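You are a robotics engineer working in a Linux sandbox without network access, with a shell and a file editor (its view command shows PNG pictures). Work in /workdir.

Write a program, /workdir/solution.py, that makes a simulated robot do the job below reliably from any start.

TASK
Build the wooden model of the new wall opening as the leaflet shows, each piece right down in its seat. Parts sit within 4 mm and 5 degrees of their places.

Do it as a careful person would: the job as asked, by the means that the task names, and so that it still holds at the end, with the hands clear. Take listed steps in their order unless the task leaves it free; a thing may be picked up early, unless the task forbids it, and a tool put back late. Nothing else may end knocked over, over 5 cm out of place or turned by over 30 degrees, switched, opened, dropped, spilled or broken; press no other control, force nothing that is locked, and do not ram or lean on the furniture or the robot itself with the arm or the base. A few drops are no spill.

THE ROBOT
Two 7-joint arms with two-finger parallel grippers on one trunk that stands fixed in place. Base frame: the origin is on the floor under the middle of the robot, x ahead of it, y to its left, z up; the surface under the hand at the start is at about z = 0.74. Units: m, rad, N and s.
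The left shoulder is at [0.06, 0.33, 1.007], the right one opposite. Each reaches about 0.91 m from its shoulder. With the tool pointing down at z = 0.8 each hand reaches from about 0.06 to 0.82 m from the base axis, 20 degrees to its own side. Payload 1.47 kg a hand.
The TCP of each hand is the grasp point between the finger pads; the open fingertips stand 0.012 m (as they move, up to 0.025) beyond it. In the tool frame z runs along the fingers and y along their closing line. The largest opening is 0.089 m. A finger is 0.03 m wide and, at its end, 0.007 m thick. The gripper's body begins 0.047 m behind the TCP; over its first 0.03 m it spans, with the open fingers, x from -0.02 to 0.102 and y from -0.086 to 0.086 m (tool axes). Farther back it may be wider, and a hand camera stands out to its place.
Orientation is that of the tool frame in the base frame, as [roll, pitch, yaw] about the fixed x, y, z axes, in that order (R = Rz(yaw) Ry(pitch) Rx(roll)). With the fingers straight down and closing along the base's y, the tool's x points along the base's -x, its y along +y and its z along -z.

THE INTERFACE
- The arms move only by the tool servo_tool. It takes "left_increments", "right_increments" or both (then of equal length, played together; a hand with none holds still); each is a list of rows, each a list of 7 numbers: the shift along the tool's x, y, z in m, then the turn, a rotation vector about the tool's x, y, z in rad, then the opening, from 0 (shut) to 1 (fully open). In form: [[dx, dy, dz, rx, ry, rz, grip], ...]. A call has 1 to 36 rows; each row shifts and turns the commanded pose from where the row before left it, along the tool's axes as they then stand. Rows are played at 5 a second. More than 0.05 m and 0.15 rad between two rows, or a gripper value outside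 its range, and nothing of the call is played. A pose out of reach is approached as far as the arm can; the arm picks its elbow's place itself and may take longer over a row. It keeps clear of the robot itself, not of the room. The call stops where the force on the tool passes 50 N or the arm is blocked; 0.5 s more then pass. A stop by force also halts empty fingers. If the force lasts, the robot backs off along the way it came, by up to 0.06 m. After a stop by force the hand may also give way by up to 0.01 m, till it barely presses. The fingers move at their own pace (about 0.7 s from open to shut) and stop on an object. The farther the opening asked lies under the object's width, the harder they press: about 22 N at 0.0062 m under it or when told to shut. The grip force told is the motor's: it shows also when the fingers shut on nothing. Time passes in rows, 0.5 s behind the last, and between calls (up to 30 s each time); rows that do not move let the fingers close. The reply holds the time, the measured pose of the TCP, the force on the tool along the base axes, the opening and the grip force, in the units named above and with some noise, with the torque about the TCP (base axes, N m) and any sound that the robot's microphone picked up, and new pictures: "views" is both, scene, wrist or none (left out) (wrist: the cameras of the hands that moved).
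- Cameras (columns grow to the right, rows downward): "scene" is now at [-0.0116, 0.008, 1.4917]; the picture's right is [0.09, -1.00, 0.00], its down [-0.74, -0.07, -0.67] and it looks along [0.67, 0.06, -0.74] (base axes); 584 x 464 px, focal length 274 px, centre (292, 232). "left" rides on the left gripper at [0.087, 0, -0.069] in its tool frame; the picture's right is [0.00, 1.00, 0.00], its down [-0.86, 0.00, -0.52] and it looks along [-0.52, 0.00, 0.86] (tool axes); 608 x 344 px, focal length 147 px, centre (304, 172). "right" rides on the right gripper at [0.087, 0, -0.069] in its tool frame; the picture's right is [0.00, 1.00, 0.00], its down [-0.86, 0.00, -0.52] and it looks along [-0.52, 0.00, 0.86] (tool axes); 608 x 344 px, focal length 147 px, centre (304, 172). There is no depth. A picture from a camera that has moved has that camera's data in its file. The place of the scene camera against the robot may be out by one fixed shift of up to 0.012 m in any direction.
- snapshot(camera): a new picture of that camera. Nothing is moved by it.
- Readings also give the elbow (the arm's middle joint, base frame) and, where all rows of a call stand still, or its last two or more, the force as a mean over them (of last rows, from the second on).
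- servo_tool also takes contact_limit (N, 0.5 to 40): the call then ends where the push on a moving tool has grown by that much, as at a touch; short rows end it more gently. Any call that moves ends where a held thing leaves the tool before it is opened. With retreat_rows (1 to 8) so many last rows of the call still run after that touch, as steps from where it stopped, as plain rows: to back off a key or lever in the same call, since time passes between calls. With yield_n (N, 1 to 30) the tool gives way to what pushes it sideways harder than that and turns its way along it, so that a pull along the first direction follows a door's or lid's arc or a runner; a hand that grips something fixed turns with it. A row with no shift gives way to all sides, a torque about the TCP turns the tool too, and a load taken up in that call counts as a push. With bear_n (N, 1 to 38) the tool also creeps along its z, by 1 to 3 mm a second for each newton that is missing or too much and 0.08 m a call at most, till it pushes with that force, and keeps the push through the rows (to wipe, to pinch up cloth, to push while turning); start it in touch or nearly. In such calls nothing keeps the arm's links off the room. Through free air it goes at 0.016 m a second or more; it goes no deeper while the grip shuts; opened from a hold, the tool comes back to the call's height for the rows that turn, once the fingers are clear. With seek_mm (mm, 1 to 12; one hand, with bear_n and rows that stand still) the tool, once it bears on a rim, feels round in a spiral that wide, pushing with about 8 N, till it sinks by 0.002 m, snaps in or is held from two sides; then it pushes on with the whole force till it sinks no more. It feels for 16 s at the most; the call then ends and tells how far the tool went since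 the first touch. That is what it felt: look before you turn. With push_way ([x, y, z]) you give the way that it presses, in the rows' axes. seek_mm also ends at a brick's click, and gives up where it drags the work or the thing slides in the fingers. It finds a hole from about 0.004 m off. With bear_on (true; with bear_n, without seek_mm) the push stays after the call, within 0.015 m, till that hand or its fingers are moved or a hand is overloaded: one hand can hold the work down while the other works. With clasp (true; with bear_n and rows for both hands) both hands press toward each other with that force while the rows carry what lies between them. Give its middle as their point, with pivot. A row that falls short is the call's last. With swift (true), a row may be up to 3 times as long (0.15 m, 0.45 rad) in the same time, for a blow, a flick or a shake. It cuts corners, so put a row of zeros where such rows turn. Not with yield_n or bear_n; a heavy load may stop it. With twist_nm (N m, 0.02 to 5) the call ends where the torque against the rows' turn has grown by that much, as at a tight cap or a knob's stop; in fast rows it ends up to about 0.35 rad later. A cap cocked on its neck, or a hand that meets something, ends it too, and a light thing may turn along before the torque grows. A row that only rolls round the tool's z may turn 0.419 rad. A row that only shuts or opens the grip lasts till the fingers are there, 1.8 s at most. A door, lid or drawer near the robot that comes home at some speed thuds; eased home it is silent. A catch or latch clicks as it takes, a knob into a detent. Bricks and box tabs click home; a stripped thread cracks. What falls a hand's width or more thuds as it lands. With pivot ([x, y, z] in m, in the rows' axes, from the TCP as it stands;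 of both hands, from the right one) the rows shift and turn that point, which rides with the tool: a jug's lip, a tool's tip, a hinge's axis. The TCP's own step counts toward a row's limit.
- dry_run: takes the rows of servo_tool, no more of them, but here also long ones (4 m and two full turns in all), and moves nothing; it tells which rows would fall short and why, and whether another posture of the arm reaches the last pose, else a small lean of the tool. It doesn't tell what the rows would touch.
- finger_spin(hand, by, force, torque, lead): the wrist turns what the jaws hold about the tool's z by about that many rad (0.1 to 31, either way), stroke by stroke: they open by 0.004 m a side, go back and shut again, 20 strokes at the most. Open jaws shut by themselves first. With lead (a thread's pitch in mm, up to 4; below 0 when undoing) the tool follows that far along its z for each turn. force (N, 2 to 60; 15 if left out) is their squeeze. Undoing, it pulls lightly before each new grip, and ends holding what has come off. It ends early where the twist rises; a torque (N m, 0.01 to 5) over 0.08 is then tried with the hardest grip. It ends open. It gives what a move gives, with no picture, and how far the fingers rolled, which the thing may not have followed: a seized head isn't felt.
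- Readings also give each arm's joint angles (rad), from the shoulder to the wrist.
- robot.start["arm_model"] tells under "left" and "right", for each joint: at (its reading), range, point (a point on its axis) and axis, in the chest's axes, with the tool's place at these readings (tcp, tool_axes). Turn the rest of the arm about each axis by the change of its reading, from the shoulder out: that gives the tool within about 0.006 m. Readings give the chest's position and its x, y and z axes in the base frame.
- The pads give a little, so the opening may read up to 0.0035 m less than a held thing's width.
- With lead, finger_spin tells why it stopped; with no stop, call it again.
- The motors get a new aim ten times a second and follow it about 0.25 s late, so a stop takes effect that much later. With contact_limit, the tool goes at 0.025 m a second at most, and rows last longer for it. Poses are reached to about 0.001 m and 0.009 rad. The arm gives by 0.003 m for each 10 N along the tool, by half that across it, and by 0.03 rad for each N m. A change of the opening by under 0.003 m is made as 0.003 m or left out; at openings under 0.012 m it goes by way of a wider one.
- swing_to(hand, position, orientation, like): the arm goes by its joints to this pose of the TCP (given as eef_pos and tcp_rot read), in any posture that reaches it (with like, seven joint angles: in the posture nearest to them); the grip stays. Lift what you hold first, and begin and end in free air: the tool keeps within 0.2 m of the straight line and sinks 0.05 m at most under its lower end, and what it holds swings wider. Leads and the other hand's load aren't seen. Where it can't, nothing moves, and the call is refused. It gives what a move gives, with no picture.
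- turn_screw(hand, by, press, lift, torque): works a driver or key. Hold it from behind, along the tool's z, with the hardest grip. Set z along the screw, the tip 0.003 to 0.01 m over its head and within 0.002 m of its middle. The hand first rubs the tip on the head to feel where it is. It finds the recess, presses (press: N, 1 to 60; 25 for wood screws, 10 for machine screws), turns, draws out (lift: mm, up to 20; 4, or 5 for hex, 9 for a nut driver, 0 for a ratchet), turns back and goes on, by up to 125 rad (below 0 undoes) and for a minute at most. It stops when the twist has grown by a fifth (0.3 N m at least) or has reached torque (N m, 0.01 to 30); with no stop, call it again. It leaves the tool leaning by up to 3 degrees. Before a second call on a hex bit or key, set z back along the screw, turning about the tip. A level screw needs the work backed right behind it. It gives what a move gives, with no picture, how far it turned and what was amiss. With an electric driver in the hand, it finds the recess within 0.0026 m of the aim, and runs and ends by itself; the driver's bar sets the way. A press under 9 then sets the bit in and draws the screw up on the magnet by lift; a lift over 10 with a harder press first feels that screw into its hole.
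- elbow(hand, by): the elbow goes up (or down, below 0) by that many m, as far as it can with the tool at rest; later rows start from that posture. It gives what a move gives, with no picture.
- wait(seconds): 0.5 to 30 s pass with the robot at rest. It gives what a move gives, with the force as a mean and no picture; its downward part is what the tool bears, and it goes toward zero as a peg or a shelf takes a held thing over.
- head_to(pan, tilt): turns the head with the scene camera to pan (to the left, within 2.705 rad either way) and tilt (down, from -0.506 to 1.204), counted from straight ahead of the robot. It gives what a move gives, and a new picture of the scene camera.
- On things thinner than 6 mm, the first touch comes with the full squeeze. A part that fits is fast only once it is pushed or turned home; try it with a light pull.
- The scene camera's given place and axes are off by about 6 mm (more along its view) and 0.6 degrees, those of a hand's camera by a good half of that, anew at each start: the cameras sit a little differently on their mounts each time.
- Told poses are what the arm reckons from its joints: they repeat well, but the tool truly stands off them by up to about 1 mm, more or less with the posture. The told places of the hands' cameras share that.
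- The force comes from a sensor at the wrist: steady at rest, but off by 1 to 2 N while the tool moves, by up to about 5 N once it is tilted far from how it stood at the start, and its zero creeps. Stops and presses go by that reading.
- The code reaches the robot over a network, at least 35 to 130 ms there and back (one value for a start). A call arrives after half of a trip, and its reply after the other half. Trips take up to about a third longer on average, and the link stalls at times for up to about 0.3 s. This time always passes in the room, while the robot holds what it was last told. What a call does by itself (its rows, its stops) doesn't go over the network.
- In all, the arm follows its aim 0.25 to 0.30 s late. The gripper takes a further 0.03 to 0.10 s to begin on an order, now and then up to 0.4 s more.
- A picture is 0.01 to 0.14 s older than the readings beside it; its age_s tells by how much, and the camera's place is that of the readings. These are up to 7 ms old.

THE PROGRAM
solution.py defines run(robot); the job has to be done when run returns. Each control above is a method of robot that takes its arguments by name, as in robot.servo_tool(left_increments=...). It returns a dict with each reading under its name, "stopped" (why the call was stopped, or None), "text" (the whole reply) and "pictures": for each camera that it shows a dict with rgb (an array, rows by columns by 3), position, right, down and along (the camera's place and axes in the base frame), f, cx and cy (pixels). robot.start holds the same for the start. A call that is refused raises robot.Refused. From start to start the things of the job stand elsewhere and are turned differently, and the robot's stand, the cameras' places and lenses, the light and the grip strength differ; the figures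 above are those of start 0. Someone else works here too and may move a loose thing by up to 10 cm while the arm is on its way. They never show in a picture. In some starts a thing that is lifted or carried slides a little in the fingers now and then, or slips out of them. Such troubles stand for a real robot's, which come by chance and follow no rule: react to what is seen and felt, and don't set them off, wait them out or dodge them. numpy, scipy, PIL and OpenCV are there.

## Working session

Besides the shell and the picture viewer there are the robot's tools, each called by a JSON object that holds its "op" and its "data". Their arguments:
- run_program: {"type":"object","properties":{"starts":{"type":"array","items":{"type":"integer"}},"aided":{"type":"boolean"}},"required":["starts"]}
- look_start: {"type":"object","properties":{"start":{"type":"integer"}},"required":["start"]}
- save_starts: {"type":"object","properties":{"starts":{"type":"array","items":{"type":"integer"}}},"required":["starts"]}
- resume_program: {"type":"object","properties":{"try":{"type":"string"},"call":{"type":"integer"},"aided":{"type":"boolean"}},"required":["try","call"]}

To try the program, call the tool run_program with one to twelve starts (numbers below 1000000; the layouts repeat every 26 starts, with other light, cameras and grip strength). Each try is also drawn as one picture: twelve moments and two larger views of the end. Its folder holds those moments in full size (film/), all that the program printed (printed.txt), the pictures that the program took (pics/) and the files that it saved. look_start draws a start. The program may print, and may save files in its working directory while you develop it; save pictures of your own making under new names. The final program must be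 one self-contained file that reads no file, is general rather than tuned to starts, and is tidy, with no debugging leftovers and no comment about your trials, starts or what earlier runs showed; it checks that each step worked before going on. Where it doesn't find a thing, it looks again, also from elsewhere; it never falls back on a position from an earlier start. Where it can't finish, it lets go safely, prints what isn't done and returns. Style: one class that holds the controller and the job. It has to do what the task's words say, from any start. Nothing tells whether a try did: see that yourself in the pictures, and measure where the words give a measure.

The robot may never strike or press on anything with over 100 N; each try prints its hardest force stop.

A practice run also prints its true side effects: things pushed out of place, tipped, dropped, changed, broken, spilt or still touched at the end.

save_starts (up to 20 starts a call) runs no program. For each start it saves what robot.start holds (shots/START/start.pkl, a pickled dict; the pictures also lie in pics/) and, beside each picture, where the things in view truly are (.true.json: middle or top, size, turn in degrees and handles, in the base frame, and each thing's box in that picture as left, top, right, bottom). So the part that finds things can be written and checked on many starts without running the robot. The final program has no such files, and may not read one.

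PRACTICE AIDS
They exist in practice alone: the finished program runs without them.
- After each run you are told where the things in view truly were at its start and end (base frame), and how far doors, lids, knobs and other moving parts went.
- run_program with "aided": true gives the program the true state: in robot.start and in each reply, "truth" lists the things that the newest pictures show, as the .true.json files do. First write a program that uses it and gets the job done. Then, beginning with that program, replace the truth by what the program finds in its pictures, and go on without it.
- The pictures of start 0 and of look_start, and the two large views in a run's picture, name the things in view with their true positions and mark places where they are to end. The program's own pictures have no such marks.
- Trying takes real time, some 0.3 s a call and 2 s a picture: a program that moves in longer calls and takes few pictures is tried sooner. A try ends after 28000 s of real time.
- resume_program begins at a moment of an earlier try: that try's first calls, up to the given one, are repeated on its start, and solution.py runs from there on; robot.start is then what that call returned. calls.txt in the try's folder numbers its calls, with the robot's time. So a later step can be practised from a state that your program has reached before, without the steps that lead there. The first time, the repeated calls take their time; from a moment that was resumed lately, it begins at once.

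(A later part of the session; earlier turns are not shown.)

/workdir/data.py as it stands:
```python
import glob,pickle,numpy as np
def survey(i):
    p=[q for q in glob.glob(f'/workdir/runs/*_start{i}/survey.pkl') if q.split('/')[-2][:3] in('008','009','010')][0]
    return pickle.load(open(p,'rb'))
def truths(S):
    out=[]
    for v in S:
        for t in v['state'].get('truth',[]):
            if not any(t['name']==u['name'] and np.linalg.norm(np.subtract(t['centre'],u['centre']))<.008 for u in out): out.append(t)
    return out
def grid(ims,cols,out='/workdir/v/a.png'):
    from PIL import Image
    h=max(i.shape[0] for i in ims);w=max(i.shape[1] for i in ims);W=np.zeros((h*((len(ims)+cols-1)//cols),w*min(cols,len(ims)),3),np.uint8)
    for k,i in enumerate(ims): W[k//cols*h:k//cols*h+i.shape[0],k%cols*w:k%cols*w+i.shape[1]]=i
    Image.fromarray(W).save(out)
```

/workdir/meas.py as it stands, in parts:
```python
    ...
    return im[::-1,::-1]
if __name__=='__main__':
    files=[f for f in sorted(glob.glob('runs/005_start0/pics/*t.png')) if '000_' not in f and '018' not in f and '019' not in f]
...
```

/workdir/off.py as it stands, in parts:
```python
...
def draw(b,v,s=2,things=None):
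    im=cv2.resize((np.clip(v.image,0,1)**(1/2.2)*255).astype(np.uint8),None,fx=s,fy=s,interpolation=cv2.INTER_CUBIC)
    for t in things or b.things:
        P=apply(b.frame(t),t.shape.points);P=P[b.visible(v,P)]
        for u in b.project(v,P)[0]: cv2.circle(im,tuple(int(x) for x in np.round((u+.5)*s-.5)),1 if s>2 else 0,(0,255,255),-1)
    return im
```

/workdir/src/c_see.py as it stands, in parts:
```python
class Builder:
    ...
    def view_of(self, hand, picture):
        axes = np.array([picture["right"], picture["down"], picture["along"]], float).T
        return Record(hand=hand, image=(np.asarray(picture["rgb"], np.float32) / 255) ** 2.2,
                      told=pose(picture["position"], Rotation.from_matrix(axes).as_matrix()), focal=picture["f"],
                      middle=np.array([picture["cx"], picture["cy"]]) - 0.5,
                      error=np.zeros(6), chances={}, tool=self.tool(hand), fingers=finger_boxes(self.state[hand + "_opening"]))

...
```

```bash
cd /workdir && d=$(ls -d runs/* | tail -1); echo $d; cut -c1-220 $d/log.txt | head -150
```

```text
runs/012_start0
   2    1.8 route 1 0.16
   3    6.8 route 1 0.17
   6   13.7 route 1 0.09
   9   18.6 route 1 0.06
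  12   23.4 route 1 0.06
  15   30.7 route 1 0.12
  16   34.0 route 1 0.17
  19   37.2 route 1 0.09
  22   42.2 route 1 0.06
  25   47.1 route 1 0.06
  28   54.2 base 0.56 [ 0.637 -0.01 ]
  28   54.2 base 0.38 [ 0.775 -0.01 ]
  28   54.2 base 0.27 [ 0.662 -0.126]
  28   54.2 base 0.26 [ 0.621 -0.164]
  28   54.2 base 0.25 [ 0.8   -0.105]
  28   54.2 base 0.25 [ 0.749 -0.212]
  28   54.2 rack 0.85 [ 0.624 -0.288]
  28   54.2 rack 0.70 [ 0.624 -0.288]
  28   54.2 rack 0.40 [0.851 0.069]
  28   54.2 rack 0.33 [0.849 0.069]
  28   54.2 rack 0.29 [ 0.924 -0.013]
  28   54.2 rack 0.22 [ 0.924 -0.015]
  28   54.2 leaflet 0.80 [0.763 0.346]
  28   54.2 leaflet 0.36 [0.769 0.13 ]
  28   54.2 leaflet 0.31 [ 0.736 -0.62 ]
  28   54.2 plate 0.71 [ 0.481 -0.013]
  28   54.2 plate 0.54 [ 0.467 -0.013]
  28   54.2 plate 0.43 [ 0.487 -0.149]
  28   54.2 plate 0.35 [0.478 0.149]
  28   54.2 plate 0.32 [ 0.472 -0.149]
  28   54.2 plate 0.23 [0.468 0.15 ]
  28   54.2 header 0.86 [0.696 0.319]
  28   54.2 header 0.24 [0.161 0.518]
  28   54.2 header 0.23 [0.193 0.491]
  28   54.2 joist 0.92 [0.362 0.039]
  28   54.2 joist 0.87 [0.51  0.307]
  28   54.2 joist 0.86 [0.596 0.291]
  28   54.2 joist 0.86 [0.85  0.019]
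  28   54.2 joist 0.79 [0.403 0.29 ]
  28   54.2 joist 0.66 [0.552 0.508]
  28   54.2 joist 0.35 [0.377 0.111]
  28   54.2 joist 0.32 [0.167 0.583]
  28   54.2 survey 0.91 {'left': array([-0.001, -0.003,  0.001, -0.002, -0.008,  0.002]), 'right': array([-0.001,  0.001, -0.001,  0.002, -0.004,  0.004])}
  28   54.2 calibration [0.59  0.071] [0.495 0.343]
  28   54.2 plan jack right 0.69 0.50 [0.    0.    0.128]
  28   54.2 route 1 0.00
  31   67.7 recheck 0.94 0.54
  32   70.6 steer [[-0.2, 0.2, -3.8]]
  33   71.6 steer [[-0.6, 0.3, 0.7]]
  34   72.6 steer [[0.6, 0.3, 0.6]]
  35   73.6 steer [[0.0, -0.1, -0.3]]
  36   74.8 shut 0.01 [1.4 0.6 0.8]
  37   76.8 route 5 0.00
  40   83.3    truth jack 8 held [0.8 0.  0.1] tilt 0 dyaw -0.1
  40   83.3 base 0.96 [-0.5  0.7] 0
  40   83.3 grip 0.80 [ 0.1  0.1 -0.1] [ 3. -1. -0.]
  41   84.4 steer [[-0.3, 0.6, -0.4]]
  42   85.4 steer [[-0.4, 0.7, -0.3]]
  43   86.5 steer [[0.9, -0.2, 0.6]]
  44   87.5 steer [[-0.4, -0.5, -0.5]]
  45   88.5 steer [[-0.2, -0.5, -0.3]]
  47   92.3 down 21.60 [1.1 0.6 1. ] None
  48   94.3 down 2.70 [1.1 0.9 0.7] None
  49   96.2 down -2.80 [1.3 0.4 0.9] None
  53   99.4    truth jack 8  [ 1.1 -0.4 -4. ] tilt 0 dyaw 0.1
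  53   99.4 seated 0.60 [ 0.1  0.2 -0.1] [-3. -0. -1.]
  53   99.4 plan jack right 0.72 0.50 [0.    0.    0.128]
  53   99.4 route 3 0.00
  56  102.7    truth jack 8  [ 1.1 -0.5 -4. ] tilt 0 dyaw 0.1
  56  102.7 recheck 0.94 0.50
  57  105.6 steer [[-1.1, 1.5, -3.2]]
  58  106.6 steer [[0.2, -0.2, -0.3]]
  59  107.6 shut 0.01 [1.1 0.4 1. ]
  60  109.6 route 5 0.00
  63  116.3    truth jack 8  [ 1.1 -0.5 -4. ] tilt 0 dyaw 0.1
  63  116.3    truth jack 4 held [ 1.3 -0.6  0.3] tilt 0 dyaw 0.1
  63  116.3 base 0.95 [-0.3 -0.1] -1
  63  116.3 grip 0.79 [-0.  -0.2 -0.1] [-1. -1. -0.]
  64  117.5 steer [[-0.7, 1.4, -1.2]]
  65  118.5 steer [[0.1, -0.9, -0.5]]
  66  119.5 steer [[0.2, 0.1, -0.2]]
  67  122.5 down 22.20 [1.  0.2 1.1] None
  68  124.5 down 3.30 [1.2 0.7 1.1] None
  69  126.5 down -2.40 [1.5 0.4 2.7] None
  73  130.0    truth jack 8  [ 1.4 -0.4 -4. ] tilt 0 dyaw 0.1
  73  130.0    truth jack 4  [ 1.1 -0.4 -4. ] tilt 0 dyaw 0.1
  73  130.0 seated 0.48 [-0.   0.2 -0.5] [-4.  1.  0.]
  73  130.0 plan long right 0.03 0.20 [0.    0.    0.198]
  73  130.0 route 3 0.00
  76  135.3    truth jack 8  [ 1.1 -0.4 -4. ] tilt 0 dyaw 0.1
  76  135.3    truth jack 4  [ 0.9 -0.4 -4. ] tilt 0 dyaw 0.1
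  76  135.3 recheck 0.73 0.83
  77  138.2 steer [[-2.3, 0.4, -4.5]]
  78  139.2 steer [[0.0, -0.2, -0.3]]
  79  140.2 shut 0.01 [0.7 0.3 0.6]
  80  143.0 route 5 0.00
  83  150.6    truth long 10 held [0.8 0.  0.2] tilt 0 dyaw 0.1
  83  150.6    truth jack 8  [ 1.1 -0.4 -4. ] tilt 0 dyaw 0.1
  83  150.6    truth jack 4  [ 0.9 -0.4 -4. ] tilt 0 dyaw 0.1
  83  150.6 base 0.93 [0.4 0. ] 0
  83  150.6 grip 0.77 [-0.1  0.7 -0.2] [ 3. -0.  0.]
  84  151.7 steer [[-2.3, 1.1, -2.8]]
  85  152.7 steer [[0.1, -1.6, 0.1]]
  86  153.8 steer [[0.6, 1.0, 0.3]]
  87  154.8 steer [[-0.1, 0.2, -0.3]]
  88  157.8 down 22.30 [0.9 0.5 0.2] None
  89  159.8 down 3.30 [0.3 0.2 0.1] None
  90  161.8 down -3.50 [0.5 0.3 0.2] None
  94  165.8    truth long 10  [ 0.7 -0.4 -4. ] tilt 0 dyaw 0.1
  94  165.8    truth jack 8  [ 0.7 -0.4 -4. ] tilt 0 dyaw 0.1
  94  165.8    truth jack 4  [ 0.6 -0.4 -4. ] tilt 0 dyaw 0.1
  94  165.8 seated 0.66 [-0.1  0.4 -0.6] [-8.  0.  1.]
  94  165.8 plan long right 0.05 0.20 [0.    0.    0.198]
  94  165.8 route 3 0.00
  97  169.4    truth long 10  [ 1.  -0.3 -4. ] tilt 0 dyaw 0.1
  97  169.4    truth jack 8  [ 0.9 -0.3 -4. ] tilt 0 dyaw 0.1
  97  169.4    truth jack 4  [ 0.8 -0.3 -4. ] tilt 0 dyaw 0.1
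  97  169.4 recheck 0.95 0.80
  98  172.4 steer [[-1.6, 0.6, -4.9]]
  99  173.4 steer [[-0.3, -0.3, 0.0]]
 100  174.6 shut 0.01 [0.7 0.  0.7]
 101  176.6 route 5 0.00
 104  184.6    truth long 10  [ 1.  -0.3 -4. ] tilt 0 dyaw 0.1
 104  184.6    truth long 9 held [ 1.8 -0.4  0.2] tilt 0 dyaw 0.2
 104  184.6    truth jack 8  [ 0.9 -0.3 -4. ] tilt 0 dyaw 0.1
 104  184.6    truth jack 4  [ 0.8 -0.3 -4. ] tilt 0 dyaw 0.1
 104  184.6 base 0.96 [-0.3  0.1] 0
 104  184.6 grip 0.88 [-0.2  0.5  0. ] [2. 0. 0.]
 105  185.7 steer [[-2.4, 1.0, -1.4]]
 106  186.7 steer [[-1.2, -0.3, -0.6]]
 107  187.7 steer [[1.7, -0.0, 0.4]]
 108  188.7 steer [[-0.3, 0.1, -0.6]]
 109  191.7 down 21.70 [0.8 0.2 0.3] None
 110  193.7 down 3.50 [0.3 0.2 0.3] None
 111  195.8 down -2.90 [0.5 0.2 0.4] None
 115  199.0    truth long 10  [ 1.3 -0.4 -4. ] tilt 0 dyaw 0.1
 115  199.0    truth long 9  [ 1.  -0.4 -4. ] tilt 0 dyaw 0.1
 115  199.0    truth jack 8  [ 1.3 -0.4 -4. ] tilt 0 dyaw 0.1
 115  199.0    truth jack 4  [ 1.1 -0.4 -4. ] tilt 0 dyaw 0.1
 115  199.0 seated 0.76 [ 0.1  0.3 -0.7] [-5.  1.  0.]
 115  199.0 plan header left 0.27 0.20 [0.   0.   0.03]
 115  199.0 route 3 0.01
 116  204.1 route 1 0.00
 119  208.3    truth long 10  [ 1.2 -0.3 -4. ] tilt 0 dyaw 0.1
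 119  208.3    truth long 9  [ 0.9 -0.3 -4. ] tilt 0 dyaw 0.1
 119  208.3    truth jack 8  [ 1.1 -0.3 -4. ] tilt 0 dyaw 0.1
 119  208.3    truth jack 4  [ 0.9 -0.3 -4. ] tilt 0 dyaw 0.1
 119  208.3 recheck 0.91
 120  211.2 steer [[0.2, 0.4, -2.5]]
 121  212.2 steer [[-0.2, -0.2, 0.4]]
```

```bash
cd /workdir; d=runs/012_start0; tail -n +151 $d/log.txt | grep -v "truth.*  \[" | grep -v -e steer -e route | cut -c1-160; grep truth $d/log.txt | tail -12
cat > show.py <<'E'
from off import *
def load(f):
    me,hand,pic=pickle.load(open(f,'rb'));b=Builder.__new__(Builder);vars(b).update(me);b.note=lambda *w:print(*w)
    return b,b.view_of(hand,pic)
if __name__=='__main__':
    d=glob.glob('/workdir/runs/'+sys.argv[1]+'*')[0];ims=[]
    for n in sys.argv[2:]:
        b,v=load(f'{d}/look{int(n):04d}.pkl');im=draw(b,v,2)[:620,308:908].copy();cv2.putText(im,n,(3,20),0,.7,(255,255,0),2);ims.append(im)
    grid(ims,3)
E
ls $d/look* | sed 's/.*look//;s/.pkl//' | tr '\n' ' '; python show.py 012 31 40 83 127 147 256
```

```text
 122  213.4 shut 0.03 [ 0.   0.  -0.5]
 126  223.9    truth header 14 held [ 0.4 -0.6 -0.5] tilt 0 dyaw -0.1
 126  223.9 base 0.94 [ 1.2 -1.8] 1
 126  223.9 grip 0.89 [ 1.7  0.1 -0. ] [ 0. -3. -1.]
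 133  233.1 down 61.90 [ 0.1 -0.2 -0.4] None
 134  237.7 down 2.90 [ 0.1 -0.4 -0.4] None
 135  239.5 down -2.80 [ 0.1 -0.2 -0.4] None
 139  243.2 seated 0.86 [-0.4 -0.5 -2.8] [ 2. -7.  4.]
 139  243.2 plan short right 0.79 0.10 [0.    0.    0.053]
 143  253.7 recheck 0.93 0.67
 148  260.8 shut 0.01 [0.3 0.1 0.3]
 152  267.6    truth short 7 held [1.1 0.2 0.8] tilt 0 dyaw -0.0
 152  267.6 base 0.93 [-1.5  1.8] 0
 152  267.6 grip 0.82 [-0.   0.2  0.3] [ 7. -0. -0.]
 159  276.7 down 3.40 [0.  0.  0.7] None
 160  277.5 down 2.30 [0.  0.2 0.6] None
 161  279.3 down -3.60 [ 0.1 -0.1  0.3] None
 165  282.6 seated 0.64 [-0.6  0.1  0.1] [-0.  1.  1.]
 165  282.6 plan short right 0.67 0.10 [0.    0.    0.053]
 168  286.5 recheck 0.92 0.69
 171  291.4 shut 0.01 [0.4 0.1 0.6]
 175  297.9    truth short 2 held [ 1.6 -0.  -0.1] tilt 0 dyaw -0.0
 175  297.9 base 0.94 [-0.1  0.2] 0
 175  297.9 grip 0.83 [-0.1  0.7  0. ] [ 7.  0. -0.]
 179  303.8 down 2.80 [0.  0.3 0.6] None
 180  305.6 down -2.50 [0.  0.2 0.5] None
 184  308.9 seated 0.66 [-1.   0.9 -1.7] [-4. -2.  1.]
 184  308.9 plan short right 0.86 0.20 [0.    0.    0.053]
 187  315.2 recheck 0.92 0.77
 193  323.2 shut 0.01 [0.5 0.2 0.8]
 197  333.9    truth short 3 held [ 1.2 -0.4  0.1] tilt 1 dyaw 0.0
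 197  333.9 base 0.95 [-0.2  0.3] -1
 197  333.9 grip 0.80 [-0.1  0.2  0.2] [ 7. -0. -0.]
 204  343.1 down 2.60 [0.2 0.  0.7] None
 205  344.9 down -3.20 [0.4 0.3 0.2] None
 209  348.1 seated 0.60 [-0.6  0.6 -1. ] [-3. -5. -0.]
 209  348.1 plan long right 0.03 0.20 [0.    0.    0.198]
 212  352.1 recheck 0.77 0.76
 216  358.0 shut 0.01 [0.1 0.5 0.6]
 220  366.6    truth long 6 held [ 1.  -0.   0.4] tilt 0 dyaw -0.1
 220  366.6 base 0.97 [ 0.4 -0.2] 0
 220  366.6 grip 0.88 [ 0.2  1.  -0.1] [ 5. -1. -0.]
 223  371.7 down 22.10 [0.2 0.6 0.6] None
 224  373.7 down 2.20 [0.4 0.4 0.2] None
 225  375.5 down -2.80 [0.2 0.7 0.4] None
 229  378.8 seated 0.70 [-0.   0.3 -0.9] [-7.  2.  0.]
 229  378.8 plan long right 0.15 0.40 [0.    0.    0.198]
 232  381.9 recheck 0.95 0.63
 235  386.8 shut 0.01 [1.  0.5 0.9]
 239  396.7    truth long 5 held [ 1.3 -0.5 -0.2] tilt 0 dyaw -0.1
 239  396.7 base 0.95 [-0.6  0.1] -1
 239  396.7 grip 0.68 [ 0.3  0.5 -0. ] [ 4. -1. -0.]
 245  404.9 down 21.60 [0.8 0.3 0.2] None
 246  406.9 down 2.60 [0.9 0.4 0.3] None
 247  408.8 down -3.20 [1.  0.7 0.6] None
 251  412.2 seated 0.52 [-0.1  0.2 -0.3] [-3. -2. -0.]
 251  412.2 plan plate left 0.16 0.20 [0.   0.   0.03]
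 255  422.7 recheck 0.00
Traceback (most recent call last):
  File "solution.py", line 990, in run
    try: b.build()
         ~~~~~~~^^
  File "solution.py", line 936, in build
    self.install(seat)
    ~~~~~~~~~~~~^^^^^^
  File "solution.py", line 929, in install
    self.take(plan)
    ~~~~~~~~~^^^^^^
  File "solution.py", line 842, in take
    raise Trouble("the %s is not where it was" % piece.kind)
<run_path>.Trouble: the plate is not where it was
 251  412.2    truth header 14  [ 1.3  0.6 -4. ] tilt 0 dyaw 0.1
 255  422.7    truth long 10  [ 1.2 -0.4 -4.1] tilt 0 dyaw 0.1
 255  422.7    truth long 6  [ 1.3 -0.4 -4.1] tilt 0 dyaw 0.1
 255  422.7    truth long 9  [ 0.9 -0.4 -4.1] tilt 0 dyaw 0.1
 255  422.7    truth long 5  [ 0.8 -0.4 -4.1] tilt 0 dyaw 0.1
 255  422.7    truth jack 8  [ 1.1 -0.4 -4.1] tilt 0 dyaw 0.1
 255  422.7    truth jack 4  [ 0.9 -0.4 -4.1] tilt 0 dyaw 0.1
 255  422.7    truth short 7  [ 1.1  0.6 -4.6] tilt 0 dyaw 0.1
 255  422.7    truth short 3  [ 0.9  0.6 -4.6] tilt 0 dyaw 0.1
 255  422.7    truth short 2  [ 1.   0.6 -4.6] tilt 0 dyaw 0.1
 255  422.7    truth header 14  [ 1.   0.6 -4.1] tilt 0 dyaw 0.1
 255  422.7    truth plate 13  [-68.3  68.7  -0.6] tilt 0 dyaw 1.6
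0006 0009 0012 0015 0019 0022 0025 0028 0031 0040 0053 0056 0063 0073 0076 0083 0094 0097 0104 0115 0119 0126 0139 0143 0152 0165 0168 0175 0184 0187 0197 0209 0212 0220 0229 0232 0239 0251 0255 Traceback (most recent call last):
  File "/workdir/show.py", line 8, in <module>
    b,v=load(f'{d}/look{int(n):04d}.pkl');im=draw(b,v,2)[:620,308:908].copy();cv2.putText(im,n,(3,20),0,.7,(255,255,0),2);ims.append(im)
        ~~~~^^^^^^^^^^^^^^^^^^^^^^^^^^^^^
  File "/workdir/show.py", line 3, in load
    me,hand,pic=pickle.load(open(f,'rb'));b=Builder.__new__(Builder);vars(b).update(me);b.note=lambda *w:print(*w)
                            ~~~~^^^^^^^^
FileNotFoundError: [Errno 2] No such file or directory: '/workdir/runs/012_start0/look0127.pkl'
```

```bash
cd /workdir && python show.py 012 31 40 83 126 152 255
```

```text
(no output)
```

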